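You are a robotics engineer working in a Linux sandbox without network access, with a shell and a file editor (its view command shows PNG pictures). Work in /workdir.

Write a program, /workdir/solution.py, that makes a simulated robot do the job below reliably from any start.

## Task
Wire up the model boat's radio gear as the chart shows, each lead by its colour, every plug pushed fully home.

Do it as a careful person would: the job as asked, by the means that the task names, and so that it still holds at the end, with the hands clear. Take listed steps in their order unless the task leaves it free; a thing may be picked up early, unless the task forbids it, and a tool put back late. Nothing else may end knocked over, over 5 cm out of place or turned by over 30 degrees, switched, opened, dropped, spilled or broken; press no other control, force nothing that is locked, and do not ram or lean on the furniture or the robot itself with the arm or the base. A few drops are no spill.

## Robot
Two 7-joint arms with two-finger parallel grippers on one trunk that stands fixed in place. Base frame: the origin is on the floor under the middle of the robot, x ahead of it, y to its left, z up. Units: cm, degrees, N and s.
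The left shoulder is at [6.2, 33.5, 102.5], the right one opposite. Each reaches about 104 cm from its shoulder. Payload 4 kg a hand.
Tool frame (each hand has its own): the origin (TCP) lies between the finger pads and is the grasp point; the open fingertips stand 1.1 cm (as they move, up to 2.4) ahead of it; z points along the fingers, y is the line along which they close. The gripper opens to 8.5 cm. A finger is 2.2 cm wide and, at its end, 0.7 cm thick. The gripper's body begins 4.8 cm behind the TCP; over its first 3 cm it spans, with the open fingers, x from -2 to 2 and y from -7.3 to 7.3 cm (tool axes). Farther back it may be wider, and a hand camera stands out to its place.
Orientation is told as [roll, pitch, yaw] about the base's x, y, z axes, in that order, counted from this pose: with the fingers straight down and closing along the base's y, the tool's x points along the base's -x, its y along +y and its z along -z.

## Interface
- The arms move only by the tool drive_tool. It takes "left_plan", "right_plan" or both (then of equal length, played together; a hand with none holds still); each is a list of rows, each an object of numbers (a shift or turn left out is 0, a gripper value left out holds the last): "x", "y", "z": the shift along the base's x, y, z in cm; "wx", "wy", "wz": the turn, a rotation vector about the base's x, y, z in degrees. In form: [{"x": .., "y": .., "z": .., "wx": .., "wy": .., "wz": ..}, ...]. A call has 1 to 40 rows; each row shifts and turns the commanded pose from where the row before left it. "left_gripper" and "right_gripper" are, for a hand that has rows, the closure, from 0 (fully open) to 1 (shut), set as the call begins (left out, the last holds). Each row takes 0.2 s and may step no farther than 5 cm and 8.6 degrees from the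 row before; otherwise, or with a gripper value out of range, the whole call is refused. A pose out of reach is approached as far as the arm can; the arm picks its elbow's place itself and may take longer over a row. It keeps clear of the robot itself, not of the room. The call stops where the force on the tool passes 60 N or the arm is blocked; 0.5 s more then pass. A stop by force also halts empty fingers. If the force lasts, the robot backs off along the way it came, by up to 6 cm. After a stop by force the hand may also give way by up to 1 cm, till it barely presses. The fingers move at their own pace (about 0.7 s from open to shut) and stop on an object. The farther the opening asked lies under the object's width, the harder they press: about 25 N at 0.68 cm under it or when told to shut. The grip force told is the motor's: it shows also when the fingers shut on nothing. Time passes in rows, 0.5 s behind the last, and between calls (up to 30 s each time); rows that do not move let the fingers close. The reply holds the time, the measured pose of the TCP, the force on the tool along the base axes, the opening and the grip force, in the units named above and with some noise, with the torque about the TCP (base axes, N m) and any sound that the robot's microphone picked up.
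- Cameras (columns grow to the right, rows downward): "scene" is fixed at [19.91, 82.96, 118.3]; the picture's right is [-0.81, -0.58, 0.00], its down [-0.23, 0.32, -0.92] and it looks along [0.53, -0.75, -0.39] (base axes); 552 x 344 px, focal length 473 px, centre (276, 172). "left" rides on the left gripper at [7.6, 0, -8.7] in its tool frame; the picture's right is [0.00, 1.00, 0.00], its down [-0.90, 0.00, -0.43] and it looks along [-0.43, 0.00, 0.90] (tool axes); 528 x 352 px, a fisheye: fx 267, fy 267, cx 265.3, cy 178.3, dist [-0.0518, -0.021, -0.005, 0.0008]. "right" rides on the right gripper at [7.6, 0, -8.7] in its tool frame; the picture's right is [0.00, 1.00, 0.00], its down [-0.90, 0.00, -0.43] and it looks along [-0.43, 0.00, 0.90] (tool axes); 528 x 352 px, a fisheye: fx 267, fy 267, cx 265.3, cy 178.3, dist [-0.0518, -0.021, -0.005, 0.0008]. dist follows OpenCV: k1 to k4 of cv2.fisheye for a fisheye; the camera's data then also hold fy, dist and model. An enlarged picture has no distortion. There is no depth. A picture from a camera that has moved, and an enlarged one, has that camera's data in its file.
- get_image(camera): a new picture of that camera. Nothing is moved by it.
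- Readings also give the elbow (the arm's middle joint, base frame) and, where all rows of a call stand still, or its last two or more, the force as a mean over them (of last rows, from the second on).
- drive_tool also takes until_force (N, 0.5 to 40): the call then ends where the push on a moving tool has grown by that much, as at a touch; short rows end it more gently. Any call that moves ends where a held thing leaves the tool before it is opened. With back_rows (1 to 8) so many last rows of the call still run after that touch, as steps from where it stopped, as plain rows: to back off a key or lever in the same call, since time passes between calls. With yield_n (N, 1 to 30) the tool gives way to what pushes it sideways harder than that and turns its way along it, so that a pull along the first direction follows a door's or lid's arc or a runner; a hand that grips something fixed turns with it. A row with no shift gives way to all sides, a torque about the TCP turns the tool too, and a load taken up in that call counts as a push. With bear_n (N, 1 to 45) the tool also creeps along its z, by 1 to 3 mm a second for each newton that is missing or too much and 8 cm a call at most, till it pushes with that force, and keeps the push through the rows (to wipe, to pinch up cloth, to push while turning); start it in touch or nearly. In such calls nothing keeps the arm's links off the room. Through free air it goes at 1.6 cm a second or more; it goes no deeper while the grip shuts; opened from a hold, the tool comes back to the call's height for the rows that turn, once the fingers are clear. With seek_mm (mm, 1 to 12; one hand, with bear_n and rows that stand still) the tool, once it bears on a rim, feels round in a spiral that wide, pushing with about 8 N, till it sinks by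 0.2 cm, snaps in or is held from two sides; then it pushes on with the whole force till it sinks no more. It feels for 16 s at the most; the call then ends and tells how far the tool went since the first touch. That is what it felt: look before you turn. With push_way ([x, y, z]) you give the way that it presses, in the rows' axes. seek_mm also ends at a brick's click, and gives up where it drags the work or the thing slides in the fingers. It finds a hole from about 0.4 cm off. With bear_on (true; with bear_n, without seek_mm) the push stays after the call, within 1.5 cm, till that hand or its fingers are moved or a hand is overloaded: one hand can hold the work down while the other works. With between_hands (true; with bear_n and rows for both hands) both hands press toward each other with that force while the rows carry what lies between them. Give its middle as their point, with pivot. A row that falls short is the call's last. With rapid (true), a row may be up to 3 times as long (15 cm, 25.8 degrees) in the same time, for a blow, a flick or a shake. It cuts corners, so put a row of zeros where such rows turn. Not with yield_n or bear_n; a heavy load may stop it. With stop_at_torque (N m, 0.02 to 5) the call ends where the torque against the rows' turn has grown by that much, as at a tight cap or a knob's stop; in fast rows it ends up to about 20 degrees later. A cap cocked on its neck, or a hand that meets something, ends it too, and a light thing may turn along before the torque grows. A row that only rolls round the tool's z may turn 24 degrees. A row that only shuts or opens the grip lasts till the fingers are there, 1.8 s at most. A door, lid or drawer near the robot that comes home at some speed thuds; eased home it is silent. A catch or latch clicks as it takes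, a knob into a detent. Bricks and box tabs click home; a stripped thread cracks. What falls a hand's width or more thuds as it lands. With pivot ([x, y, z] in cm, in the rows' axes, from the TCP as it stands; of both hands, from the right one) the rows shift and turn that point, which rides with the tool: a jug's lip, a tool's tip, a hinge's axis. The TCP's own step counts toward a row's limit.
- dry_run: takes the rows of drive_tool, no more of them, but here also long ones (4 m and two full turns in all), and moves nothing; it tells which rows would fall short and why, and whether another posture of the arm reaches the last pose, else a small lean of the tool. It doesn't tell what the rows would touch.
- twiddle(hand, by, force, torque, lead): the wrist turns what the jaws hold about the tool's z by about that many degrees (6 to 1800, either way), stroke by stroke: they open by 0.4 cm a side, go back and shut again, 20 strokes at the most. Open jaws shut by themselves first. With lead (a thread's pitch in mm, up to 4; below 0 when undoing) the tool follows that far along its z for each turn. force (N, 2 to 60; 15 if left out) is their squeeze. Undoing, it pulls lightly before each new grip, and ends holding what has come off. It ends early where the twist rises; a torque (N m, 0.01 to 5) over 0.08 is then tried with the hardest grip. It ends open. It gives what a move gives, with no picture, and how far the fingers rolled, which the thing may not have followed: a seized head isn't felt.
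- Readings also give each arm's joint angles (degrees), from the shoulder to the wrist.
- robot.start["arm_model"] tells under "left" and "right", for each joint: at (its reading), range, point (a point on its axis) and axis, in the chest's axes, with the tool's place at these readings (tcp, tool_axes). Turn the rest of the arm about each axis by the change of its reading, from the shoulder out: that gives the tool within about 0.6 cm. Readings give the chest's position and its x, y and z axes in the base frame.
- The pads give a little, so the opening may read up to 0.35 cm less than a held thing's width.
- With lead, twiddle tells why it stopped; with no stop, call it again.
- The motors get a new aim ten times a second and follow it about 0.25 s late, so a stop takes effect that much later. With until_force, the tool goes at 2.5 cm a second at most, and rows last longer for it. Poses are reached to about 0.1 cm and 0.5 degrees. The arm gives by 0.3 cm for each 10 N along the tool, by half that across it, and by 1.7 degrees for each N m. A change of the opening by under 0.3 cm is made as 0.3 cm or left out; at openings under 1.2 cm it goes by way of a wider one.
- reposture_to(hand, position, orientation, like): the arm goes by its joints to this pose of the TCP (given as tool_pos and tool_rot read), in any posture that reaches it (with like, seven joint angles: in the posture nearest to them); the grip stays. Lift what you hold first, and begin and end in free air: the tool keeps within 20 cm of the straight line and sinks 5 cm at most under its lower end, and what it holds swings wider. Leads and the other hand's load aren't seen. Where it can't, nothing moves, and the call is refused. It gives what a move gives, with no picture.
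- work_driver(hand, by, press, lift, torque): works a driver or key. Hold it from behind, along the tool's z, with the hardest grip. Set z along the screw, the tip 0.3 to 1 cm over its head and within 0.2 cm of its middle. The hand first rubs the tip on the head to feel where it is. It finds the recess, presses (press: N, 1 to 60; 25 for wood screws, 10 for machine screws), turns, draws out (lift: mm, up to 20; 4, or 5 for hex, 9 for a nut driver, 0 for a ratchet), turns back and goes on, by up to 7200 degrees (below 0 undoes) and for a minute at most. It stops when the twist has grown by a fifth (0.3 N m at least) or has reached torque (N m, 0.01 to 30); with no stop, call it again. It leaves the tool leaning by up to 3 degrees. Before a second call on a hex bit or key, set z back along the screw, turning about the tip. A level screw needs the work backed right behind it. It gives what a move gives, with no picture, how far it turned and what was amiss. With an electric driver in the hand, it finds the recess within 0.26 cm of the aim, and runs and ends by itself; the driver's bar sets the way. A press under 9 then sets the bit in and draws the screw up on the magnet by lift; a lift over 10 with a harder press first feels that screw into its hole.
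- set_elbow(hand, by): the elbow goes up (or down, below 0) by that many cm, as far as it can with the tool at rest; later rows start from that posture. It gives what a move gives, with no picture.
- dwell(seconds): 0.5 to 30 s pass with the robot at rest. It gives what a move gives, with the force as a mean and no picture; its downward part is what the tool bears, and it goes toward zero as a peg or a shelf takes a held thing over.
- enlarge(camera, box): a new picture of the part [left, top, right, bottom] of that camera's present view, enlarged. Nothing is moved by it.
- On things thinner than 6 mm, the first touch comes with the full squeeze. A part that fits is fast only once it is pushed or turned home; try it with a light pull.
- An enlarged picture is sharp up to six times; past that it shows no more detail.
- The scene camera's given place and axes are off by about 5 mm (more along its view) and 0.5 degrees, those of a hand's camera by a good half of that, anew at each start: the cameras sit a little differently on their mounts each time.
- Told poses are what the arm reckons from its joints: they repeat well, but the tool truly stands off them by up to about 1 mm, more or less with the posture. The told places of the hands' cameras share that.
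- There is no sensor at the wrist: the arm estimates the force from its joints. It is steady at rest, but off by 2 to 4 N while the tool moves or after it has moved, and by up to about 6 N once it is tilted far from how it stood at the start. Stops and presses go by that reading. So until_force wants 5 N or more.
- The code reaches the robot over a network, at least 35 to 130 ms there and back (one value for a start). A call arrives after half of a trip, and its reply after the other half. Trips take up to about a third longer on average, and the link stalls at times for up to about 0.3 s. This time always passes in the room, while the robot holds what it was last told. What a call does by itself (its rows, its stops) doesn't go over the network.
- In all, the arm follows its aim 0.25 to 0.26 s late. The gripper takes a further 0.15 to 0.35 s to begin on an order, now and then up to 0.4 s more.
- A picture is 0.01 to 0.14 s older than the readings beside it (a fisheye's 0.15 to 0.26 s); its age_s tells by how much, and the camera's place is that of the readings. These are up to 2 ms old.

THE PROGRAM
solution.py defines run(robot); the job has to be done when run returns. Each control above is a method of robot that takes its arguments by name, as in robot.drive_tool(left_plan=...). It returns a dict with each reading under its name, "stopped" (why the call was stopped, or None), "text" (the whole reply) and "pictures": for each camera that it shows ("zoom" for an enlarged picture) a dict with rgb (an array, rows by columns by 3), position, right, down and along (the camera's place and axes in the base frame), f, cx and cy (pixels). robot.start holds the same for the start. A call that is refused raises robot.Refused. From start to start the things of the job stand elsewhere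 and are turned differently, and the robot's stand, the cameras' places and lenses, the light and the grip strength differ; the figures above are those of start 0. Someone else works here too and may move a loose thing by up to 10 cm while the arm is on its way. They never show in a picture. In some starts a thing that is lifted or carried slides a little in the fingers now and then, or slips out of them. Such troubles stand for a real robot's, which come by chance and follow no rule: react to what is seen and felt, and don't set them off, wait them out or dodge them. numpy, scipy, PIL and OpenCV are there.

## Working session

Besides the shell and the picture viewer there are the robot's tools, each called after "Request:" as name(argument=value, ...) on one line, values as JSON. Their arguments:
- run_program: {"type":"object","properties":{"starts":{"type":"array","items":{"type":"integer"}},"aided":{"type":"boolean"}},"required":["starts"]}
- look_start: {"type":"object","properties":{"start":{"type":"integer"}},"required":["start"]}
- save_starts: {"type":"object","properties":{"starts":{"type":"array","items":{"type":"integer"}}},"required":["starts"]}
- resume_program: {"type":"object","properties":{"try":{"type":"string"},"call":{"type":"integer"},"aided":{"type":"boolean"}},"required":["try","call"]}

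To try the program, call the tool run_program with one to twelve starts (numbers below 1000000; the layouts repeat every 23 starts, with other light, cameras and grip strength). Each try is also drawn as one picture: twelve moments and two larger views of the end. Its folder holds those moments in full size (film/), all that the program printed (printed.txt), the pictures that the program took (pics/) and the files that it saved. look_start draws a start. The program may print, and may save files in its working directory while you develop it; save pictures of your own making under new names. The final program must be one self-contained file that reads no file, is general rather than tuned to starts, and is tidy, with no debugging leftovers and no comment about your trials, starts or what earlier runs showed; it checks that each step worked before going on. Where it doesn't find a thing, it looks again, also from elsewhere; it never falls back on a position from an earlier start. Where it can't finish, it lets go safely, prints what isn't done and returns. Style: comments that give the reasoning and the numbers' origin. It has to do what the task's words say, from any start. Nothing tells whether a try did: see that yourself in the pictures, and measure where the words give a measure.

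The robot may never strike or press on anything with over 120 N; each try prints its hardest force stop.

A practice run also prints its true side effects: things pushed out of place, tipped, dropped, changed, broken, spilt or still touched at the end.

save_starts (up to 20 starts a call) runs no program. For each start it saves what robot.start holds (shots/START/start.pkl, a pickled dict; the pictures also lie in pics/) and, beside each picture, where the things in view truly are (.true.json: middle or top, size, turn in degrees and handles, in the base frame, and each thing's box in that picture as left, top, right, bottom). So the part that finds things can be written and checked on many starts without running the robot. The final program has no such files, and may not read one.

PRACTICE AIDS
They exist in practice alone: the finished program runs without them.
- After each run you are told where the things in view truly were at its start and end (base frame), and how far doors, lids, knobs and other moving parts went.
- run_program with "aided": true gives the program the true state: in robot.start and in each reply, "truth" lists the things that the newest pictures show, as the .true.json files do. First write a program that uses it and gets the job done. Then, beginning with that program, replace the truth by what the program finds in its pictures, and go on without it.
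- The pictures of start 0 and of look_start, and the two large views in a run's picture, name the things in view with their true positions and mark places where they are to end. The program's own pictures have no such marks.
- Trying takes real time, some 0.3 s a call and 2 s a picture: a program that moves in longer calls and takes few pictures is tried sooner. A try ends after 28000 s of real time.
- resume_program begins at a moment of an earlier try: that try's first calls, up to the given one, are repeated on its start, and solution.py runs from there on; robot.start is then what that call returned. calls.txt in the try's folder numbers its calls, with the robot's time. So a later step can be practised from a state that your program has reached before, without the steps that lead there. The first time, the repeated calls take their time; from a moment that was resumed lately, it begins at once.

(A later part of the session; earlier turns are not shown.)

```bash
cd /workdir && sed -n 420,900p solution.py
```

```text
    """
    saturation = saturation * (1 + 0.45 * burnt)
    warm, orange = (ramp(saturation, 0.25, 0.6) * hue_share(hue, HUES["orange"][0], high) for high in (HUES["yellow"][1], 36))
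    flanked = cv2.GaussianBlur(orange, (0, 0), reach) > 0.1 * cv2.GaussianBlur(warm, (0, 0), reach)
    hue = np.where((burnt > 0.2) & (warm > 0) & flanked, np.mean(HUES["orange"]), hue)
    return np.where((burnt > 0.2) & (hue_share(hue, 180, HUES["blue"][1]) > 0), np.mean(HUES["blue"]), hue), saturation


def table_colour(view, board):
    """How this camera shows the bare table where it is lit."""
    grid = level_grid(board.to_base([20.0, board.to_board(view.at)[1], 0.0]), 9.0, 0.3)
    rgb = view.sample(view.rgb, grid)[view.sees(grid)].astype(np.float32) + 1.0
    lit = rgb[rgb.sum(1) >= np.median(rgb.sum(1))]
    return np.median(lit / lit.mean(1, keepdims=True), axis=0) * np.median(lit.mean(1))


# A plug's outline.  Flanks: place along the axis, radius.  Rims: place, radius, and angles round
# the half of the rim that shows, without its middle, which the pin or the cord hides.
FLANKS = [(t, 0.64) for t in (-1.0, -0.5, 0.0, 0.5, 1.0)] + [(-1.7, 0.33), (-2.1, 0.28)]
RIMS = [(BARREL_HALF, 0.63, (30, 55, 125, 150)), (-BARREL_HALF, 0.6, (20, 40, 140, 160))]


def outline(poses, eye, flanks=FLANKS, rims=RIMS):
    """Points on the outline of plugs as seen from `eye`, and the outward direction at each."""
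    middle, pin = poses[:, None, :3], pin_way(poses)[:, None]
    side = unit(np.cross(pin, middle - eye))
    along, radius = np.array(flanks).T[..., None]
    points = [middle + along * pin + sign * radius * side for sign in (-1, 1)]
    normals = [np.broadcast_to(sign * side, points[0].shape) for sign in (-1, 1)]
    for along, radius, angles in rims:
        end = middle + along * pin
        sight = unit(end - eye)
        squash = (sight * pin).sum(-1, keepdims=True)
        outward = np.sign(along) * unit(pin - squash * sight)
        turn = np.radians(angles)[:, None]
        points.append(end + radius * (np.cos(turn) * side + np.abs(squash) * np.sin(turn) * outward))
        normals.append(unit(np.abs(squash) * np.cos(turn) * side + np.sin(turn) * outward))
    return np.concatenate(points, 1), np.concatenate(normals, 1)


def likeness(poses, colour, views, probes=(0.06, 0.14, 0.28)):
    """For each view and pose, how much of the outline has the colour inside and not outside."""
    scores = []
    for view in views:
        points, normals = outline(poses, view.at)
        image = colour_map(view, colour)
        steps = [view.sample(image, points - d * normals) - view.sample(image, points + d * normals) for d in probes]
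        scores.append((np.clip(steps, -0.3, 1.0) * view.sees(points)).mean((0, 2)))
    return np.array(scores)


def climb(score, start, spread, rounds=9, count=160):
    """Maximise by drawing trials round the best ones so far (the cross-entropy method)."""
    chance = np.random.default_rng(0)
    best, shape = np.array(start, float), np.diag(np.square(spread)) + 1e-12 * np.eye(len(start))
    for _ in range(rounds):
        trials = best + chance.normal(size=(count, len(best))) @ np.linalg.cholesky(shape).T
        top = trials[np.argsort(-score(trials))[:count // 8]]
        shape = 0.3 * shape + 0.7 * (top - best).T @ (top - best) / len(top)
        best = top.mean(0)
    return best


def fit_plug(plug, views, spread):
    """The pose near `plug` that suits the views best."""
    def score(poses):
        stray = ((poses - plug.pose) / np.maximum(spread, 1e-3)) ** 2
        return likeness(poses, plug.colour, views).mean(0) - 0.002 * stray.sum(1)

    pose = climb(score, plug.pose, spread)
    return Plug(plug.colour, pose, likeness(pose[None], plug.colour, views).mean())


def fullness(pose, colour, view):
    """Share of the barrel's inside that stands out from its surroundings; lettering has gaps."""
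    image, pin = colour_map(view, colour), pin_way(pose)
    side = unit(np.cross(pin, pose[:3] - view.at))
    inside = pose[:3] + np.linspace(-1.2, 1.2, 17)[:, None, None] * pin + np.linspace(-0.4, 0.4, 7)[:, None] * side
    points, normals = outline(pose[None], view.at)
    inside, around = view.sample(image, inside), np.median(view.sample(image, points + 0.3 * normals))
    return np.mean(inside - around > 0.5 * max(np.percentile(inside, 75) - around, 0.3)) ** 2


def cord_sign(plug, views):
    """How clearly a cord leaves the tail, 3.4 cm from the middle, where a pin would have ended."""
    fan = np.repeat(plug.pose[None, None], 5, 0).repeat(25, 1)
    fan[..., 3] += np.linspace(-30, 30, 25)
    fan[..., 4] += np.linspace(-8, 8, 5)[:, None]
    ridges = [v.sample(colour_map(v, plug.colour), plug.at - 3.4 * pin_way(fan)) for v in views]
    return np.mean([np.minimum(r.max(1) - np.median(r, axis=1), 1.0) for r in ridges])


def disc(radius):
    size = 2 * int(round(radius)) + 1
    return cv2.getStructuringElement(cv2.MORPH_ELLIPSE, (size, size))


def find_plugs(colour, views, board, spot, half):
    """All plugs of this colour within `half` of `spot` that two of the views agree on, the clearest first."""
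    step, found = 0.12, []
    grid = level_grid(np.r_[spot[:2], board.table + BARREL_RADIUS], half + 3.0, step)
    for view in views:
        # Barrels are wider than cords and narrower than modules or the chart's fields.
        flat = view.sample(colour_map(view, colour), grid)
        blobs = cv2.morphologyEx(flat, cv2.MORPH_OPEN, disc(0.4 / step)) - cv2.morphologyEx(flat, cv2.MORPH_OPEN, disc(1.0 / step))
        blobs = cv2.GaussianBlur(np.minimum(blobs, 1.0) * view.sees(grid), (0, 0), 0.6 / step)
        peaks = (blobs == cv2.dilate(blobs, disc(1.2 / step))) & (blobs > 0.25) & board.open_to_plugs(grid)
        for peak in grid[peaks][np.argsort(-blobs[peaks])][:10]:
            seeing = [v for v in views if v.sees(peak, 8)]
            if len(seeing) < 2 or any(np.linalg.norm(view.slide(p.at, peak[2]) - peak) < 1.3 for p in found):
                continue
            # One view gives the line of sight; the others tell how high on it the plug is.
            places = np.array([view.slide(peak, board.table + h) for h in np.arange(BARREL_RADIUS, 9.0, 0.55)])
            poses = np.array([[*at, yaw, pitch] for at in places[board.clearance(places) > 0.2]
                              for yaw in range(0, 360, 15) for pitch in (0, 35, 70)])
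            if not len(poses):
                continue
            rough = likeness(poses, colour, seeing, (0.35,)).mean(0)
            if rough.max() < PLUG_SEEN:
                continue
            ends = [fit_plug(Plug(colour, pose), seeing, [0.3, 0.3, 0.4, 10, 12])
                    for pose in (poses[rough.argmax()], poses[rough.argmax()] * [1, 1, 1, 1, -1] + [0, 0, 0, 180, 0])]
            for end in ends:  # a plug is as sure as its second best view
                scores = likeness(end.pose[None], colour, seeing)[:, 0] * [fullness(end.pose, colour, v) for v in seeing]
                end.score = np.sort(scores)[-2] * (0.6 + 0.4 * cord_sign(end, seeing)) * (end.pitch > -45)
            plug = max(ends, key=lambda p: p.score)
            if (plug.score > PLUG_SEEN and plug.at[2] > board.table and board.open_to_plugs(plug.at)
                    and board.clearance(plug.at) > 0.3 and all(np.linalg.norm(plug.at - p.at) > 1.1 for p in found)):
                found.append(plug)
    return sorted(found, key=lambda p: -p.score)


TRACE_STEP = 0.6


def streak_map(view, colour, spot):
    """Like colour_map, from 0 to 1, but only for what is under 2 cm wide at the distance of `spot`."""
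    width = int(2.0 * view.focal[0] / ((spot - view.at) @ view.axes[:, 2])) | 1
    streaks = cv2.morphologyEx(colour_map(view, colour), cv2.MORPH_TOPHAT, np.ones((width, width), np.uint8))
    return ramp(streaks, 0.4, 1.2) if colour == "white" else streaks


def cord_points(colour, views, spot, half, heights):
    """Places (x, y) round `spot` where all views show this lead at one of these heights."""
    streaks = [cv2.dilate(streak_map(v, colour, spot), disc(2)) for v in views]
    points = [np.full((1, 2), 1e3)]
    for height in heights:
        grid = level_grid(np.r_[spot[:2], height], half, 0.15)
        seen = np.array([v.sees(grid) for v in views])
        shown = np.array([v.sample(s, grid) > 0.5 for v, s in zip(views, streaks)])
        points.append(grid[(shown | ~seen).all(0) & (2 * seen.sum(0) > len(views))][:, :2])
    return np.concatenate(points)


def trace_cord(plug, views, board, length):
    """Points along the cord from a plug's tail on, as far as it shows within this length (a beam search)."""
    step, bends = TRACE_STEP, np.random.default_rng(0).normal(size=(60, 3)) * 0.25
    streaks = [cv2.GaussianBlur(streak_map(v, plug.colour, plug.at), (0, 0), 1.5) for v in views]
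    paths, ways = (plug.at - RELIEF_END * plug.pin)[None, None], -plug.pin[None]
    totals, shown = np.zeros(1), np.ones((1, 1))
    for _ in range(int(length / step)):
        next_ways = unit(ways[:, None] + bends)
        ends = paths[:, -1:] + step * next_ways
        seen = np.mean([v.sample(s, ends) * v.sees(ends) for v, s in zip(views, streaks)], axis=0)
        buried = (ends[..., 2] < board.table - 0.1) | (board.clearance(ends) < -0.2)
        gains = totals[:, None] + seen - 0.8 * ((next_ways - ways[:, None]) ** 2).sum(-1) - buried
        i, j = np.unravel_index(np.argsort(-gains.ravel())[:80], gains.shape)
        paths, shown = np.concatenate([paths[i], ends[i, j, None]], 1), np.c_[shown[i], seen[i, j]]
        ways, totals = next_ways[i, j], gains[i, j]
    lost = np.flatnonzero(np.convolve(shown[0], np.ones(3) / 3, "valid") < 0.4)
    return paths[0, :lost[0] + 1] if len(lost) else paths[0]


def believable(plug, views, board):
    """A plug that does not show clearly has to lie on something and have a cord.

    White lettering on the modules and the chart, and the light along the board's edge, can pass for a white plug.
    """
    lying = 0.35 < plug.at[2] - board.floor(plug.at) < 1.8 and -15 < plug.pitch < 45
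    if plug.colour != "white":
        sure, likely = plug.score > PLUG_SURE, plug.score > PLUG_LIKELY and lying
    else:
        behind = board.to_board(plug.at)[0] - BOARD_BACK
        sure, likely = plug.score > 0.8 and lying and behind > 0, plug.score > 0.6 and lying and 2 < behind < 19
    return sure or (likely and len(trace_cord(plug, views, board, 6.0)) > 7)


def edge_map(view, blur):
    """The direction of edges as (cos, sin) of twice its angle, about 1 long on any clear edge, faint or strong."""
    if blur not in view.maps:
        log = np.log(cv2.GaussianBlur(view.rgb.astype(np.float32), (0, 0), 1.2) + 15.0)
        dx, dy = (cv2.Sobel(log, cv2.CV_32F, *order, scale=0.125) for order in ((1, 0), (0, 1)))
        power = (dx ** 2 + dy ** 2).sum(2)
        doubled = np.dstack([(dx ** 2 - dy ** 2).sum(2), 2 * (dx * dy).sum(2)])
        scale = (power + cv2.dilate(power, disc(3))) / 2 + 0.015 ** 2  # the last is the pictures' grain
        view.maps[blur] = cv2.GaussianBlur(doubled / scale[..., None], (0, 0), blur)
    return view.maps[blur]


def edge_share(poses, colour, view, blur):
    """Like likeness, for one close view.

    The glossy barrel and the pin mirror what is round them, so here any edge that runs the right way
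    counts, also those inside the outline (at angles below 0).
    """
    shoulder, tip = PIN_RIMS[colour in POWER_LEADS]
    flanks = [(-2.2, 0.26), (-1.85, 0.31), shoulder]
    rims = [(BARREL_HALF, 0.63, (25, 40, 55, 70, 110, 125, 140, 155)), (-1.33, 0.61, (20, 35, 50, 130, 145, 160)),
            (*shoulder, (30, 50, 130, 150)), (*tip, (60, 80, 100, 120))]
    inner = [(-1.24, 0.63, (-30, -50, -70, -90, -110, -130, -150)),
             (-1.33, 0.38, (-50, -90, -130)), (-RELIEF_END, 0.24, (-50, -90, -130))]
    points, normals = outline(poses, view.at, flanks, rims + inner)
    x, y = np.moveaxis(unit(view.project(points + 0.01 * normals) - view.project(points)), -1, 0)
    along = (view.sample(edge_map(view, blur), points) * np.dstack([x * x - y * y, 2 * x * y])).sum(-1)
    return 1.2 * along.mean(1) + 0.2 * likeness(poses, colour, [view], (0.06,))[0]


def find_hold(colour, hold, shots, leeway):
    """How the plug lies between the fingers in these (pose, view) pairs, and how well that shows.

    One camera cannot tell how far along its line of sight the plug is; that is taken from `hold`.
    The plug may have turned by `leeway` degrees since, and have slid by 0.04 cm for each of them.
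    """
    def in_tool(x):
        """x: slide along the plug, place across the jaws, depth, tilt (about the pads' middle)."""
        tilt = np.radians(x[:, 3:])
        pin = np.c_[-np.cos(tilt), 0 * tilt, np.sin(tilt)]
        return hold.pivot * [1, 0, 1] + (hold.ahead + x[:, :1]) * pin + np.c_[0 * tilt, x[:, 1:3]]

    def shown(x, blur):
        return np.mean([edge_share(np.c_[at + in_tool(x) @ tool_axes(yaw, lean).T, np.full(len(x), yaw), lean + x[:, 3]],
                                   colour, view, blur) for (at, yaw, lean), view in shots], axis=0)

    def score(x, blur=1.5):
        return shown(x, blur) - 0.004 * (((x - [0, 0, 0, hold.tilt]) / [0.6, 0.2, 0.05, 12]) ** 2).sum(1)

    trials = lattice(0.04 * np.arange(-leeway, leeway + 1, 2), np.arange(-0.24, 0.25, 0.08), 0.0,
                     hold.tilt + np.arange(-leeway, leeway + 1, 3))
    # In the blur one rim can pass for the next, 25 degrees off: the best trial near `hold` is followed up as well.
    rough, near = score(trials, 2.5), np.abs(trials[:, 3] - hold.tilt) < 7
    fits = np.array([climb(score, trials[k], [0.08, 0.04, 0.03, 3.0]) for k in {rough.argmax(), (rough + near).argmax()}])
    x = fits[score(fits).argmax()]
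    at = in_tool(x[None])[0]
    return Hold(at - (at - CAMERA_AT) * x[2] / (at - CAMERA_AT)[2], x[3]), shown(x[None], 1.5)[0]


def overlaid(colour, hold, pose, view):
    """Does another coloured lead's cord run across the held barrel?  One that does covers a tenth of it or more."""
    barrel = hold.at + np.linspace(-1.3, 1.1, 25)[:, None, None] * hold.pin + np.linspace(-0.5, 0.5, 11)[:, None] * [0, 1, 0]
    barrel = pose[0] + barrel @ tool_axes(*pose[1:]).T
    return any(np.mean(view.sample(colour_map(view, other), barrel) > 0.5) > 0.07 for other in HUES if other != colour)


def find_seat(colour, view, top):
    """How far a plug stands over the socket's rim at `top`, from a low view, and how well it shows."""
    across = bearing(top - view.at) + 90
    lift, aside, slant = lattice(np.arange(-0.3, 0.8, 0.03), np.arange(-0.24, 0.25, 0.03), np.arange(-4.0, 4.1, 2.0)).T
    poses = np.c_[top + np.outer(lift, UP) + np.outer(aside, heading(across)), np.full(len(lift), across), 90 + slant]
    poses[:, :3] -= BARREL_HALF * pin_way(poses)
    scores = edge_share(poses, colour, view, 1.5)
    return lift[scores.argmax()], scores.max()


# ---------------------------------------------------------------- moving

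class Arms:
    """The robot's controls, with the latest readings.

    A pose is (TCP, yaw, lean), see tool_axes.  Yaw is not wrapped: it counts from the posture
    in which the last joint is in the middle of its range, so a move never winds it past its end.
    """

    def __init__(self, robot):
        self.robot = robot
        self.reading = dict(robot.start)
        self.mounts = dict.fromkeys(HANDS, np.zeros(6))
        self.tables = dict.fromkeys(HANDS, USUAL_TABLE)
        self.heard = set()
        # The cameras' told places stand off the tools' by a fixed 1 to 2 mm; all is reckoned in the cameras' terms.
        self.offsets = {h: np.zeros(3) for h in HANDS}
        self.offsets = {h: robot.start["pictures"][h]["position"] - self.tcp(h) - self.axes(h) @ CAMERA_AT for h in HANDS}
        self.shoulder, self.yaw = {}, {}
        chest, chest_axes = np.array(self.reading["chest position"]), np.array(self.reading["chest axes"])
        for hand in HANDS:
            self.shoulder[hand] = chest + np.array(robot.start["arm_model"][hand]["point"][1]) @ chest_axes
            self.count_yaw(hand)
        self.first = {h: (View(robot.start["pictures"][h]), self.tcp(h), self.axes(h)) for h in HANDS}

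    def count_yaw(self, hand):
        """With the fingers down the last joint's axis is upright: its angle tells which way the hand has turned."""
        self.yaw[hand] = self.outward(hand, self.tcp(hand)) - SIDE[hand] * self.joints(hand)[6]
        self.yaw[hand] = self.pose(hand)[1]

    def call(self, control, **arguments):
        try:
            reply = getattr(self.robot, control)(**arguments)
        except self.robot.Refused as refusal:
            raise Setback(f"{control} was refused: {refusal}")
        self.reading.update(reply)
        for line in reply["text"].splitlines():  # a plug snaps as it latches, and pops as it comes loose
            self.heard |= {sound for sound in ("snap", "pop") if line.startswith("heard:") and sound in line}
        for hand in HANDS:
            self.yaw[hand] = self.pose(hand)[1]
        return reply

    def tcp(self, hand):
        return self.reading[hand + "_tool_pos"] + self.offsets[hand]

    def axes(self, hand):
        turn = Rotation.from_euler("xyz", self.reading[hand + "_tool_rot"], degrees=True)
        return turn.as_matrix() @ np.diag([-1.0, 1.0, -1.0])

    def gap(self, hand):
        return self.reading[hand + "_finger_gap"]

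    def force(self, hand):
        return np.array(self.reading[hand + "_force"], float)

    def joints(self, hand):
        return self.reading[hand + "_joint angles"]

    def pose(self, hand):
        axes = self.axes(hand)
        yaw = self.yaw[hand] + wrap(bearing(axes[:, 1]) + 90 - self.yaw[hand])
        return self.tcp(hand), yaw, np.degrees(np.arctan2(axes[:, 2] @ heading(yaw), -axes[2, 2]))

    def outward(self, hand, point):
        """The bearing of a point from the shoulder."""
        return bearing(point - self.shoulder[hand])

    def stretch(self, hand, pose):
        """How far the wrist is from the shoulder in this pose."""
        return np.linalg.norm(pose[0] - WRIST_TO_TCP * tool_axes(*pose[1:])[:, 2] - self.shoulder[hand])

    def within_reach(self, hand, tips, axes):
        """These tool axes, tipped about the fingertips toward the shoulder if the arm is too short."""
        way, length = tips - self.shoulder[hand], WRIST_TO_TCP + FINGERTIP
        far = np.linalg.norm(way)
        widest = np.arccos(np.clip((far ** 2 + length ** 2 - ARM_LENGTH ** 2) / (2 * far * length), -1, 1))
        excess = np.arccos(axes[:, 2] @ way / far) - widest
        return axes if excess <= 0 else Rotation.from_rotvec(excess * unit(np.cross(axes[:, 2], way))).as_matrix() @ axes

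    def unfolded(self, hand, tips, yaw, lean, side):
        """This yaw, turned to that side of the arm as far as it takes to keep the elbow off its end."""
        for _ in range(40):
            if np.linalg.norm(tips - (WRIST_TO_TCP + FINGERTIP) * tool_axes(yaw, lean)[:, 2] - self.shoulder[hand]) < ARM_FOLDED:
                yaw += side
        return yaw

    def rows(self, hand, poses, step):
        """Rows through these poses, on which the fingertips go along straight lines."""
        rows = []
        last, at, axes = self.pose(hand), self.tcp(hand), self.axes(hand)
        side = 1 if poses[-1][1] + last[1] > 2 * self.outward(hand, at) else -1
        for pose in poses:
            ends = [np.r_[fingertips(p), p[1:]] for p in (last, pose)]
            span = ends[1] - ends[0]
            count = int(max(1, np.ceil(np.linalg.norm(span[:3]) / step), np.ceil(np.linalg.norm(span[3:]) / 7.0)))
            for k in range(1, count + 1):
                now = ends[0] + span * k / count
                next_axes = self.within_reach(hand, now[:3], tool_axes(self.unfolded(hand, now[:3], *now[3:], side), now[4]))
                next_at = now[:3] - FINGERTIP * next_axes[:, 2]
                row = np.r_[next_at - at, Rotation.from_matrix(next_axes @ axes.T).as_rotvec(degrees=True)]
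                parts = int(np.linalg.norm(row[3:]) / 8.5) + 1  # a row may turn by 8.6 degrees at most
                rows += [row / parts] * parts
                at, axes = next_at, next_axes
            last = pose
        return rows

    def move(self, paths, gap=None, step=3.0, **options):
        """Drive the hands along their paths ({hand: poses}); returns why it stopped, or None.

        Two still rows at the end let the hand come to rest, since a picture is up to 0.26 s old.
        Twenty rows turn by less than half a turn, so the yaw's count is kept from call to call.
        """
        plans = {hand: self.rows(hand, poses, step) for hand, poses in paths.items()}
        length = max(map(len, plans.values())) + 2
        for first in range(0, length, 20):
            arguments = {hand + "_plan": plan((rows + [()] * length)[first:min(first + 20, length)])
                         for hand, rows in plans.items()}
            if gap is not None:
                arguments.update({hand + "_gripper": closure(gap) for hand in plans})
            stopped = self.call("drive_tool", **arguments, **options)["stopped"]
            if stopped:
                return stopped
        return None

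    def is_at(self, hand, pose):
        return np.linalg.norm(self.tcp(hand) + FINGERTIP * self.axes(hand)[:, 2] - fingertips(pose)) < 1.0

    def go(self, hand, *poses, **options):
        """Move one hand through free air, and see that it arrived."""
        stopped = self.move({hand: poses}, **options)
        if stopped or not self.is_at(hand, poses[-1]):
            raise Setback(f"the {hand} hand did not get there ({stopped or 'out of reach'})")

    def step(self, hand, rows, **options):
        """Plain rows.  They go on from the pose last commanded, which under a load is not the one measured."""
        return self.call("drive_tool", **{hand + "_plan": plan(rows)}, **options)["stopped"]

    def grip(self, hand, gap):
        self.step(hand, [()], **{hand + "_gripper": closure(gap)})

    def reposture(self, hand, pose):
        """Go by the joints to this pose in free air, with the elbow up and neither shoulder nor wrist flipped."""
        turn = Rotation.from_matrix(tool_axes(*pose[1:]) @ np.diag([-1.0, 1.0, -1.0]))
        with suppress(Setback):  # a refusal moves nothing, and the posture may still do
            self.call("reposture_to", hand=hand, position=list(pose[0] - self.offsets[hand]),
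                      orientation=list(turn.as_euler("xyz", degrees=True)),
                      like=[0, 30, 0, 80, 0, 70, float(np.clip(-SIDE[hand] * pose[1], -150, 150))])
            self.count_yaw(hand)

    def settle_posture(self, hand):
        """From a flipped posture the swing to the sockets would run a joint into its end."""
        joints = self.joints(hand)
        if joints[1] < 0 or abs(joints[2]) > 110 or abs(joints[4]) > 100 or joints[5] < 0:
            self.reposture(hand, self.pose(hand))

    def picture(self, hand, box=None):
        reply = self.call("get_image", camera=hand) if box is None else self.call("enlarge", camera=hand, box=box)
        view = View(reply["pictures"][hand if box is None else "zoom"], self.mounts[hand])
        view.table = self.tables[hand]
        self.offsets[hand] += 0.3 * (view.told_at - self.tcp(hand) - self.axes(hand) @ CAMERA_AT)  # averages out the rounding
        return view

    def picture_of(self, hand, spot, half):
        """An enlarged picture that shows about `half` to each side of `spot`."""
        view, at, axes = self.first[hand]
        spot = at + axes @ ((spot - self.tcp(hand)) @ self.axes(hand))  # as if the hand were still there
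        size = min(view.focal[0] * np.arctan(half / np.linalg.norm(spot - view.at)), 170)
        middle = np.clip(view.project(spot), size + 1, np.array(view.rgb.shape[1::-1]) - size - 1)
        return self.picture(hand, [int(v) for v in (*(middle - size), *(middle + size))])


def plan(rows):
    return [dict(zip(("x", "y", "z", "wx", "wy", "wz"), map(float, row))) for row in rows]


def looking_at(target, distance, yaw, lean, sight=ABOVE_FINGERS):
    """The pose from which a hand's camera has `target` on this line of sight."""
    return target - tool_axes(yaw, lean) @ (CAMERA_AT + distance * sight), yaw, lean


def fingertips(pose):
    return pose[0] + FINGERTIP * tool_axes(*pose[1:])[:, 2]


def raised(pose, by):
    return pose[0] + by * UP, pose[1], pose[2]


def drawn_back(pose, by):
    return pose[0] - by * tool_axes(*pose[1:])[:, 2], pose[1], pose[2]


# ---------------------------------------------------------------- planning

def hand_points(gap):
    """Points all over the hand, too close for the aerial to pass between, in the tool frame."""
    points = []
    for z in np.arange(FINGERTIP, -8.0, -0.7):
        width = np.interp(z, [-6.7, -2.0, 0.0, 1.4, FINGERTIP], [7.2, gap / 2 + 3.6, gap / 2 + 1.4, gap / 2 + 1.1, gap / 2 + 0.7])
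        half = PAD_HALF if z > -1.4 else 2.0
        inner = gap / 2 if z > -4.8 else 0.4
        points += [(x, sign * y, z) for x in np.linspace(-half, half, int(2.5 * half) + 1) for sign in (-1, 1)
                   for y in np.linspace(inner, width, int(1.2 * (width - inner)) + 2)]
    points += [(*(4.0 * heading(a)[:2]), z) for a in np.arange(0.0, 360, 24) for z in np.arange(-8.0, -32, -2)]
    for x, z in (((6, 9.4), (-8.2, -11.6)), ((3.5, 7.3), (-14, -17)), ((-6, -3), (-8.3, -12))):  # camera and housings
        points += [(a, b, c) for a in np.linspace(*x, 3) for b in (-2.2, -1.1, 0, 1.1, 2.2) for c in np.linspace(*z, 3)]
    return np.array(points)


OPEN_HAND, SHUT_HAND = hand_points(APPROACH_GAP), hand_points(2 * BARREL_RADIUS)


class Hold:
    """A plug in the tool frame: the middle of its barrel, and its tilt.

    At tilt 0 the plug lies square to the fingers; above 0 they lean toward the pin.
    """
```

View /workdir/v/a.png

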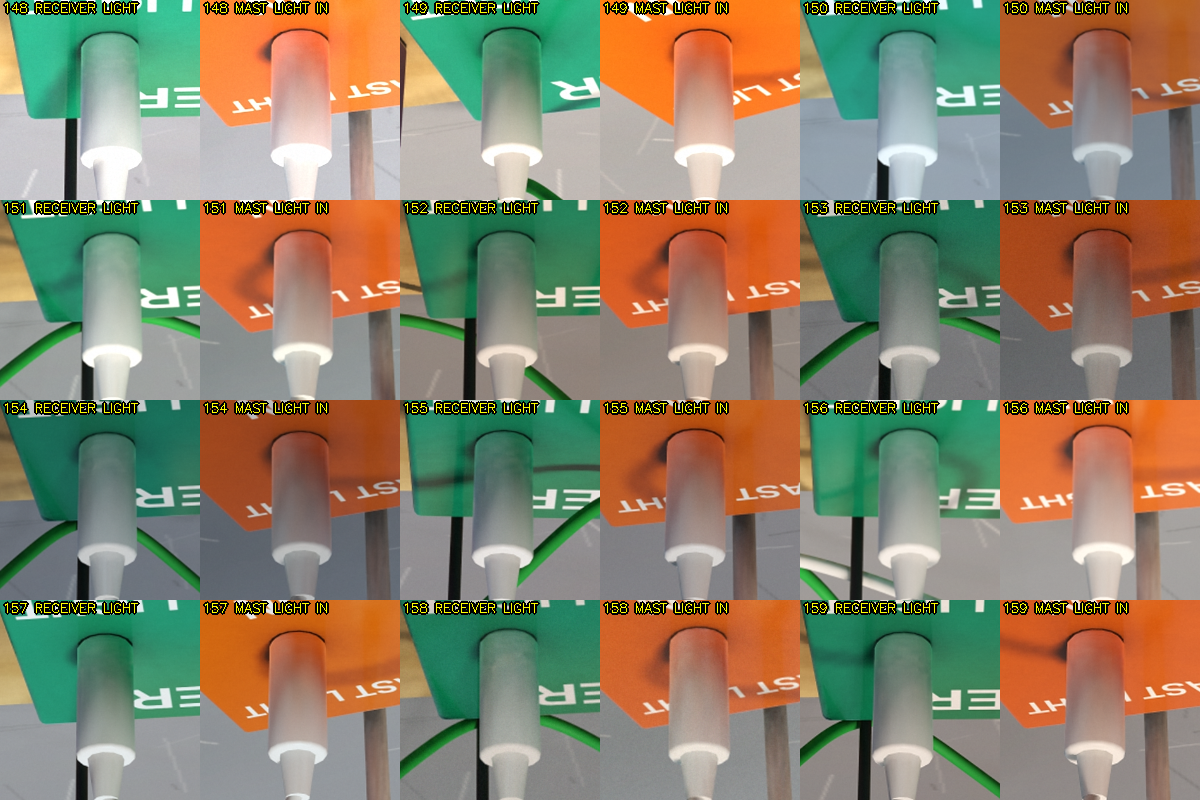

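```bash
cd /workdir && sed -n 900,1330p solution.py
```

```text
    def __init__(self, at, tilt):
        self.at, self.tilt = np.array(at, float), tilt
        self.pin = np.array([-np.cos(np.radians(tilt)), 0.0, np.sin(np.radians(tilt))])
        self.ahead = self.at[0] / self.pin[0]  # of the pads' middle, about which the plug can swivel
        self.pivot = self.at - self.ahead * self.pin

    @staticmethod
    def of(plug, pose):
        """The hold that closing the jaws in this pose gives: they centre and align the plug."""
        return Hold((plug.at - pose[0]) @ tool_axes(*pose[1:]) * [1, 0, 1], plug.pitch - pose[2])

    def swivelled(self, tilt):
        return Hold(self.pivot + self.ahead * Hold(self.at, tilt).pin, tilt)

    def lowered(self, by, pose):
        """The hold that looks the same to the camera, but has the plug lower by this much in this pose."""
        sight = self.at + BARREL_HALF * self.pin - CAMERA_AT
        return Hold(self.at - by * sight / (tool_axes(*pose[1:]) @ sight)[2], self.tilt)

    def pose(self, at, yaw, pitch):
        """The hand's pose that has the plug's middle at `at`."""
        return at - tool_axes(yaw, pitch - self.tilt) @ self.at, yaw, pitch - self.tilt

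    def tip(self, colour, pose):
        """Where the pin's tip is with the hand in this pose."""
        return pose[0] + tool_axes(*pose[1:]) @ (self.at + (BARREL_HALF + PIN_LENGTH[colour in POWER_LEADS]) * self.pin)

    def on_tip(self, colour, tip, yaw, lean):
        """The hand's pose that has the pin's tip at `tip`."""
        return tip - self.tip(colour, (0.0, yaw, lean)), yaw, lean

    def is_firm(self):
        """Enough barrel is in the pads, and enough stands out for them to stay clear of the module."""
        free = BARREL_HALF - (np.array([-PAD_HALF, 0, FINGERTIP]) - self.at) @ self.pin
        return 0.05 < free < 1.4 and self.pivot[2] < FINGERTIP + 0.05


class Planner:
    """Chooses grasps, places to swivel a plug or lay it down, and the way to hold it over a socket."""

    def __init__(self, arms, board, filled):
        self.arms, self.board, self.filled = arms, board, filled
        self.loose = []  # the plugs last seen lying about

    def boxes(self, but=None):
        """All plugs except `but`, as boxes like the fixtures."""
        boxes = [(-0.65, 0.65, y - 0.65, y + 0.65, top + BARREL_HALF + RELIEF_END) for y, top in map(SOCKETS.get, self.filled)]
        return boxes + [(x - 0.55, x + 0.55, y - 0.55, y + 0.55, z + BARREL_RADIUS) for plug in self.loose
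                        if but is None or np.linalg.norm(plug.at - but.at) > 1.0
                        for t in (-0.8, 0, 0.8) for x, y, z in [self.board.to_board(plug.at + t * plug.pin)]]

    def room(self, pose, but=None, points=OPEN_HAND):
        """The least distance of the hand from anything but the table, on its last 5 cm to this pose."""
        axes = tool_axes(*pose[1:])
        points = np.concatenate([pose[0] + 0.2 * UP + points @ axes.T - by * axes[:, 2] for by in (0.0, 2.3, 5.0)])
        low = points[:, 2] < self.board.table + 12  # higher up there is only the chart
        return min(self.board.clearance(points[low], self.boxes(but)).min(initial=9.0), self.board.off_chart(points).min())

    def hold(self, plug, tilt, aside=0.0, deepest=DEEPEST):
        """The deepest hold at this tilt that what the plug lies on allows."""
        lean = np.radians(plug.pitch - tilt)
        height = plug.at[2] + 0.4 * np.sin(np.radians(plug.pitch)) - self.board.floor(plug.at) - 0.04
        beyond = np.clip((height - PAD_HALF * abs(np.sin(lean))) / max(np.cos(lean), 0.3), 0.0, deepest)
        behind = 0.3 + 0.26 * beyond  # at the best tilt that leaves 0.55 cm of the barrel free below the pads
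        return Hold(np.array([0.0, aside, FINGERTIP - beyond]) + behind * Hold(np.zeros(3), tilt).pin, tilt)

    def grasp(self, hand, plug, hold):
        """The hand's pose for this hold, with the yaw inside the last joint's range."""
        outward = self.arms.outward(hand, plug.at)
        return hold.pose(plug.at, outward + np.clip(wrap(plug.yaw - outward), -YAW_RANGE, YAW_RANGE), plug.pitch)

    def reaches(self, hand, pose):
        return abs(pose[2]) < 55 and ARM_FOLDED < self.arms.stretch(hand, pose) < ARM_LENGTH - 0.2

    def best_hold(self, hand, plug, costs=TILT_COST, asides=(0.0, -0.45, 0.45, -0.85, 0.85, -1.25, 1.25), deepest=DEEPEST):
        """The cheapest hold that the hand can take, and its cost; no hold if there is none.

        Next to an obstacle the plug is taken off the middle of the jaws.  More than 0.45 cm off, a
        finger has to come down beside it first and then shove it over.
        """
        best = np.inf, None
        for cost, tilt, aside in sorted((cost + 9 * aside ** 2, tilt, aside) for tilt, cost in costs.items() for aside in asides):
            if cost >= best[0]:
                break
            hold = self.hold(plug, tilt, aside, deepest)
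            pose = self.grasp(hand, plug, hold)
            if self.reaches(hand, pose):
                room = self.room(pose, plug)
                if abs(aside) > 0.5 and room > 0.15:
                    beside = self.grasp(hand, plug, self.hold(plug, tilt, np.sign(aside) * 0.45))
                    room = min(room, self.room(raised(beside, 1.2), plug))
                cost += 16 * max(0.0, 0.55 - room)
                if room > 0.15 and cost < best[0]:
                    best = cost, hold
        return best

    def wall(self, hand, colour, hold, near, anchor):
        """Where on a module's back face to swivel a plug: the place for its pin's tip, the hand's yaw and its lean.

        The steeper the plug stands, the better the wall's push turns it: under 31 degrees it would rather slide.
        But the more the hand leans, the nearer it comes to the plugs that are already in.
        The place is to be near `near` along the board, and within the cord's reach of `anchor`, if there is one.
        Returns None if there is no such place.
        """
        places = []
        for middle, half, top, _ in MODULES:
            for y in np.arange(middle - half + 0.9, middle + half - 0.8, 0.7):
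                tip = self.board.to_base([MODULE_X[1], y, top - 1.0])
                in_reach = abs(y - near) < SLACK_REACH + 3 and (anchor is None or np.linalg.norm(tip - anchor) < SLACK_REACH)
                if in_reach and self.board.clearance(tip + 1.6 * self.board.axes[:, 0]) > 1.0:
                    easy_yaw = 0.6 * self.arms.outward(hand, tip)
                    places += [(abs(y - near) + 0.1 * abs(yaw - easy_yaw) + 0.04 * (lean + hold.tilt - 46) ** 2,
                                tip, self.board.yaw + yaw, lean)
                               for yaw in (-18, 0, 18) for lean in (40, 46, 52, 58) if lean + hold.tilt > 31]
        best = np.inf, None
        for cost, tip, yaw, lean in sorted(places, key=lambda place: place[0]):
            if cost >= best[0]:
                break
            first = hold.on_tip(colour, tip + 1.2 * heading(yaw), yaw, lean)
            last = hold.swivelled(BEST_TILT + 6).on_tip(colour, tip, yaw, lean)
            if ARM_FOLDED + 1 < self.arms.stretch(hand, raised(last, 3.0)) and self.arms.stretch(hand, first) < ARM_LENGTH - 1:
                room = min(self.room(raised(pose, -0.2), points=SHUT_HAND) for pose in (first, last))
                cost += 14 * max(0.0, 0.7 - room)
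                if room > 0.15 and cost < best[0]:
                    best = cost, (tip, yaw, lean)
        return best[1]

    def under_loop(self, y, margin=0.0):
        """Is this place along the board between the two ends of a wired lead?"""
        spans = [[SOCKETS[s][0] for s in pair] for pair in CHART.values() if self.filled.issuperset(pair)]
        return any(min(span) - margin < y < max(span) + margin for span in spans)

    def past_loops(self, pose):
        """How far behind a grasp the fingers have to come down, so as not to catch a wired lead's loop."""
        x, y, _ = self.board.to_board(fingertips(pose))
        return max(0.0, LOOP_REACH + 2 - x) if x > BOARD_BACK and self.under_loop(y, 5.0) else 0.0

    def stays_clear(self, plug, socket, margin=0.0):
        """Will this plug stay off the board's edge when its mate goes into that socket?"""
        x, y, _ = self.board.to_board(plug.at)
        return x > CLEAR_BEHIND + margin and np.hypot(x, y - SOCKETS[socket][0]) > CLEAR_REACH + margin

    def open_place(self, plug, anchor, cords, fits):
        """The plug as it should be laid down: on bare table, easy to take, and where its cord leaves it in peace.

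        `anchor` is the tail of its plugged-in mate, if any; `fits` tells whether a place will do otherwise.
        """
        y = self.board.to_board(plug.at if anchor is None else anchor)[1]
        # `cords` leaves out this lead, so the first stretch of the mate's cord counts with the plugs.
        others = [p.at - behind * p.pin for p in self.loose if np.linalg.norm(p.at - plug.at) > 1.0
                  for behind in ((0, 4, 8) if p.colour == plug.colour else (0,))]
        places = lattice(np.arange(14.5, 21, 1.0), np.clip(y + np.arange(-18.0, 19, 1.5), -44, 46), BARREL_RADIUS)
        options = []
        for at in self.board.to_base(places):
            natural = plug.yaw if anchor is None else bearing(anchor - at)
            for turn in (-30, 0, 30):
                laid = Plug(plug.colour, [*at, natural + turn, 0.0])
                moved = np.linalg.norm(at - plug.at)
                pull = 0.0 if anchor is None else abs(np.linalg.norm((anchor - at)[:2]) - SLACK_REACH)
                crowd = max([0.0] + [4.5 - np.linalg.norm(other - at) for other in others])
                taking = min([40] + [TILT_COST[tilt] for tilt in (14, 0, -8, -15) for hand in HANDS
                                     if self.reaches(hand, self.grasp(hand, laid, self.hold(laid, tilt + 3)))])
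                # With neither end plugged in, a lead that is laid across another would be dragged along with that.
                crosses = anchor is None and cords.query(np.linspace(plug.at, at - 6 * laid.pin, 40)[:, :2])[0].min() < 0.3
                options.append((0.4 * moved + 4 * max(0.0, 3 - moved) + 1.5 * pull + 4 * crowd + taking + 0.06 * abs(turn)
                                + 30 * clutter(laid, cords, True) + 8 * crosses, laid))
        for _, laid in sorted(options, key=lambda option: option[0]):
            if fits(laid) and any(self.best_hold(hand, laid, asides=(0.0,))[0] < 12 for hand in HANDS):
                return laid
        raise Setback(f"there is no free place for the {plug.colour} plug")

    def socket_yaw(self, hand, socket, hold):
        """From which side to hold the plug over a socket: clear of its neighbours, the elbow not folded up."""
        top = self.board.socket(socket)

        def cost(yaw):
            seated = hold.pose(top + BARREL_HALF * UP, yaw, 90.0)
            folded = max(0.0, ARM_FOLDED + 2.5 - self.arms.stretch(hand, raised(seated, 7.0)))
            x, y, _ = self.board.to_board(seated[0] + OPEN_HAND @ tool_axes(*seated[1:]).T).T
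            beside = min([9.0] + [np.hypot(x, y - SOCKETS[s][0]).min() - BARREL_RADIUS for s in self.filled if s != socket])
            return 10 * folded + 60 * max(0.0, 0.7 - beside) + 0.2 * abs(yaw - 0.6 * self.arms.outward(hand, top))

        return min(self.board.yaw + np.arange(-28.0, 29.0, 4.0), key=cost)


def clutter(plug, cords, with_middle=False):
    """Share of the patches where the fingertips come down (and where the plug is to lie) that a cord crosses."""
    offsets = lattice([-0.6, 0.35, 1.3], [-1.9, -1.3, 1.3, 1.9])
    if with_middle:
        offsets = np.r_[offsets, lattice(np.linspace(-2.4, 2.0, 6), [0.0])]
    spots = plug.at + offsets[:, :1] * heading(plug.yaw) + offsets[:, 1:] * heading(plug.yaw + 90)
    return np.mean(cords.query(spots[:, :2])[0] < 0.33)


# ---------------------------------------------------------------- the job

# A way to take a plug to a socket.  `crossed`: share of cord under the fingertips; `too_far`: it has to be brought
# nearer first; `in_danger`: its mate, if that would roll against the board.
Option = namedtuple("Option", "cost crossed hand plug hold socket too_far in_danger")


class Job:
    def __init__(self, robot):
        self.arms = Arms(robot)
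        self.board = self.planner = None
        self.hand = None     # the hand that is out over the table; the other waits at its side
        self.filled = set()  # sockets with their plug in
        self.redone = Counter()  # socket: how often its plug has been seen to, since one last came loose
        self.missed = Counter()  # socket: how often a plug has come to it in vain; the next comes from another side
        self.checked = False     # all plugs have been seen to be home, and none touched since
        self.last_seen = {}  # colour: where its loose plugs were
        self.unseen = Counter()  # colour: searches in vain, in a row
        self.views = []      # of the latest look
        self.height_errors = {hand: [] for hand in HANDS}
        self.tried = Counter()  # (colour, way of going about it): how often, since that lead last got further
        self.chance = np.random.default_rng(0)  # so that a second attempt differs from the first

    def missing(self, colour):
        return [s for s in CHART[colour] if s not in self.filled]

    def attempt(self, step, *arguments):
        """Try a step and pass on its result.  After a setback, let go and get clear."""
        try:
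            return step(*arguments)
        except (Setback, ValueError, cv2.error) as setback:  # the last two: a picture from which nothing can be measured
            print("setback:", setback)
            with suppress(Setback):
                self.recover()

    def wire(self):
        """Lead by lead, since half a lead lies in the others' way; then see that all are still in."""
        for aside in (0.0, 2.0, 4.0, 1.0):
            if self.planner is None:
                self.attempt(self.get_bearings, aside)
        if self.planner is None:
            return
        order = self.attempt(self.survey) or list(CHART)
        for lap in range(LAPS):
            for colour in order:
                for _ in range(ATTEMPTS):
                    if not self.missing(colour) or self.arms.reading["clock"] > PATIENCE:
                        break
                    later = self.attempt(self.work_on, colour, lap == 0)
                    if "pop" in self.arms.heard:
                        self.attempt(self.mend, colour)
                    if later:
                        break
            self.checked = len(self.filled) == len(SOCKETS) and self.attempt(self.inspect)
            if self.checked or self.arms.reading["clock"] > PATIENCE:
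                return

    # ------------------------------------------------------------ looking

    def get_bearings(self, aside):
        """Find the board, and calibrate both hand cameras on its sockets.  All views are shifted by `aside`."""
        arms = self.arms
        arms.move({h: [(np.array([52.0, (26.0 + aside) * SIDE[h], 104.0]), arms.yaw[h], 0.0)] for h in HANDS}, gap=8.5)
        for hand in HANDS:
            arms.settle_posture(hand)
        board = find_board([View(arms.call("get_image", camera="scene")["pictures"]["scene"])] + [arms.picture(h) for h in HANDS])
        if board is None:
            raise Setback("the board is not in sight")
        # Turning the hand tells the camera's sideways errors from the board's place; leaning it, the others.
        shots, turn = [], {h: np.sign(arms.yaw[h]) for h in HANDS}
        for yaw, lean, y in ((150, 0, 24), (90, 0, 22), (30, 0, 20), (-70, -8, 20), (-70, 38, 16), (0, 30, 16), (40, 35, 20)):
            arms.move({h: [looking_at(board.to_base([aside, (y + aside) * SIDE[h], 4]), 24, yaw * turn[h], lean)] for h in HANDS})
            shots += [(h, arms.picture(h, WIDE_BOX)) for h in HANDS]
        # Glare on the modules can put the first estimate 2 cm off; it falls elsewhere in each of these views.
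        self.board, arms.mounts = calibrate(shots, find_board([view for _, view in shots], board))
        arms.move({h: [looking_at(self.board.to_base([17, 30 * SIDE[h], 0]), 36, 0, 26)] for h in HANDS})
        arms.tables = {h: table_colour(arms.picture(h, WIDE_BOX), self.board) for h in HANDS}
        self.planner = Planner(arms, self.board, self.filled)

    def bring_out(self, hand):
        if hand != self.hand:
            self.park([h for h in HANDS if h != hand])
            self.hand = hand

    def park(self, hands):
        """Take these hands to their own sides, high up and out of each other's way."""
        arms = self.arms
        places = {h: (np.array([50.0, 52.0 * SIDE[h], self.board.table + 30]), 0.0, 10.0) for h in hands}
        for _ in range(3):
            away = [h for h in hands if not arms.is_at(h, places[h])]
            if not away:
                return
            arms.move({h: [raised(arms.pose(h), max(0.0, self.board.table + 24 - arms.tcp(h)[2])), places[h]] for h in away})
            for hand in away:
                if not arms.is_at(hand, places[hand]) and arms.tcp(hand)[2] > self.board.table + 15:
                    arms.reposture(hand, places[hand])
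        raise Setback("a hand does not get out of the way")

    def hand_for(self, spot, wanted=None):
        """Bring out a hand that can look at `spot`: the one that is wanted, if that keeps it clear of the other."""
        if wanted and spot[1] * SIDE[wanted] > -38:
            self.bring_out(wanted)
        elif self.hand is None or spot[1] * SIDE[self.hand] < -6:
            self.bring_out("left" if spot[1] > 0 else "right")
        return self.hand

    def picture_from(self, spot, half, offset, height, wanted=None):
        """A picture of `spot` from this high over it, shifted by `offset` (outward, leftward)."""
        arms, hand = self.arms, self.hand_for(spot, wanted)
        outward, short = arms.outward(hand, spot), 0.6 * max(0.0, -spot[1] * SIDE[hand] - 6)  # far across, it looks aslant
        yaw, lean = 0.6 * outward, 20.0 + np.degrees(np.arctan(short / height))
        eye = spot + offset[0] * heading(yaw) + offset[1] * heading(yaw + 90) + height * UP - short * heading(outward)
        arms.move({hand: [looking_at(eye, 0.0, yaw, lean)]}, gap=8.5)
        arms.settle_posture(hand)
        return arms.picture_of(hand, spot, half)

    def look(self, spot, half, wanted=None):
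        """The loose plugs within `half` of `spot`, from three views some 35 degrees apart."""
        board = self.board
        spot = np.r_[spot[:2], board.table + 1.0]
        self.views = [self.picture_from(spot, half, offset, 26.0 + 0.4 * half, wanted) for offset in ((-10, 0), (2, 9), (2, -9))]
        # An arm's small errors of angle make all that it sees up to 0.4 cm too high or too low.
        # Plugs that lie flat tell by how much.
        errors = self.height_errors[self.hand]
        error = np.median(errors or [0.0])
        for view in self.views:
            view.at = view.at - error * UP
        plugs = []
        for colour in CHART:
            loose = len(self.missing(colour))
            found = [p for p in (find_plugs(colour, self.views, board, spot, half) if loose else [])
                     if all(np.linalg.norm(p.at - board.socket(s) - BARREL_HALF * UP) > 1.5 for s in self.filled)]
            found = [p for p in found if believable(p, self.views, board)][:loose]
            if len(found) == loose > 0 or (found and colour not in self.last_seen):
                self.last_seen[colour] = np.mean([p.at for p in found], axis=0)
            plugs += found
        heights = [p.at[2] + error - board.table - BARREL_RADIUS for p in plugs if p.score > PLUG_SURE and abs(p.pitch) < 4]
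        errors += [h for h in heights if abs(h) < 0.6]
        self.planner.loose = [settle(p, board, np.median(errors or [0.0]) - error) for p in plugs]
        return self.planner.loose

    def survey(self):
        """Look along the table behind the board.

        Returns the colours, those first that lie nearest to a socket of theirs: they are plugged
        without being dragged across others, and make room for the rest.
        """
        for y in (28.0, 2.0, -22.0):
            self.look(self.board.to_base([15.0, y, 0.0]), 19.0)

        def way(colour):
            seen = self.last_seen.get(colour)
            return np.inf if seen is None else min(abs(self.board.to_board(seen)[1] - SOCKETS[s][0]) for s in CHART[colour])

        return sorted(CHART, key=way)

    def cords(self, spot, half, heights, but=None):
        """Where cords run in the latest views, as a tree of places (x, y)."""
        return cKDTree(np.concatenate([cord_points(c, self.views, spot, half, heights) for c in CHART if c != but]))

    def crossed(self, plug):
        """Share of cord under the fingertips, if they were to take this plug."""
        return clutter(plug, self.cords(plug.at, 3.5, plug.at[2] + np.arange(-0.45, 2.1, 0.4)))

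    def shows(self, hand, colour):
        """Can this hand's camera tell such a lead from the lit table?"""
        return colour != "white" or self.arms.tables[hand].mean() < BURNT_TABLE

    def study(self, colour, spot, wanted):
        """The loose plugs of a colour at `spot`, from views that have them near the middle."""
        for _ in range(2):
            plugs = [p for p in self.look(spot, 12.5, wanted) if p.colour == colour]
            central = [p for p in plugs if np.linalg.norm((p.at - spot)[:2]) < 9.5]
            if central or not plugs:
                return central
            spot = plugs[0].at
        return []

    def search(self, colour):
        """The loose plugs of a colour: looked for where they were, then wherever else they may have got to.

        After a search in vain, the next ones are made with each camera in turn, and from other places: shade and glare shift.
        """
        board, anchor, able = self.board, self.anchor(colour), [h for h in HANDS if self.shows(h, colour)]
        wanted = (able[0] if len(able) == 1 else None, *HANDS)[self.unseen[colour] % 3]
        aside = self.chance.uniform(-4.0, 4.0, 3) if self.unseen[colour] else 0.0
        plugs = self.study(colour, self.last_seen[colour] + aside, wanted) if colour in self.last_seen else []
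        middle = np.mean([SOCKETS[s][0] for s in CHART[colour]]) if anchor is None else board.to_board(anchor)[1]
        spots = [(14, 0), (13, 20), (13, -20)]
        if anchor is None:
            spots += [(14, 42), (14, -42), (14, 64), (14, -64), (0, 0), (0, 24), (0, -24)]
        for x, y in spots:
            if not plugs and abs(middle + y) < 58:
                spot = board.to_base([x, np.clip(middle + y, -46, 46), 0]) + aside
                rough = [p.at for p in self.look(spot, 19.0, wanted) if p.colour == colour]
                if rough:
                    spot = np.mean(rough, axis=0) if np.ptp(rough, axis=0).max() < 13 else rough[0]
                    plugs = self.study(colour, spot + aside, wanted)
        self.unseen[colour] = 0 if plugs else self.unseen[colour] + 1
        return plugs

    def anchor(self, colour):
        """The tail of this lead's plug that is already in, or None."""
        return next((self.board.socket(s) + (BARREL_HALF + RELIEF_END) * UP for s in CHART[colour] if s in self.filled), None)

    # ------------------------------------------------------------ one plug

    def work_on(self, colour, may_wait):
        """Take one step with this lead.  Returns True if it had better wait till the others are out of its way.

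        Of the ways that are open, the plainest is taken; each time that one is tried it counts for less.
        """
        plugs, empty = self.search(colour), self.missing(colour)
        full = [s for s in CHART[colour] if s in self.filled]
        options = [option for plug in plugs for option in self.ways_to_take(plug)]
        tidy = [option for option in options if option.crossed < CROSSED]
        begun = full or any(count for (lead, _), count in self.tried.items() if lead == colour)
        if not tidy and may_wait and not begun:
            return True
        ways = {}  # name: drawback, step
        if options:
            ways["take"] = 0.0 if tidy else 2.2, lambda: self.connect(min(tidy or options, key=lambda option: option.cost))
        if plugs:
            ways["fetch"] = 1.6, lambda: self.fetch(plugs[self.tried[colour, "fetch"] % len(plugs)])
        if full:
            ways["lay out"] = 1.1, lambda: self.lay_out(full[0], plugs)
        if not plugs:  # a plug that does not lie about may stand in its socket
            for socket in set(empty) - self.open_holes(empty):
                ways[socket] = 1.0, lambda socket=socket: self.replug(socket)
        if not ways:
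            raise Setback(f"no {colour} plug is to be seen")
        name = min(ways, key=lambda name: ways[name][0] + self.tried[colour, name] * (1.0 if name == "take" else 1.5))
        self.tried[colour, name] += 1
        ways[name][1]()
        return False
```

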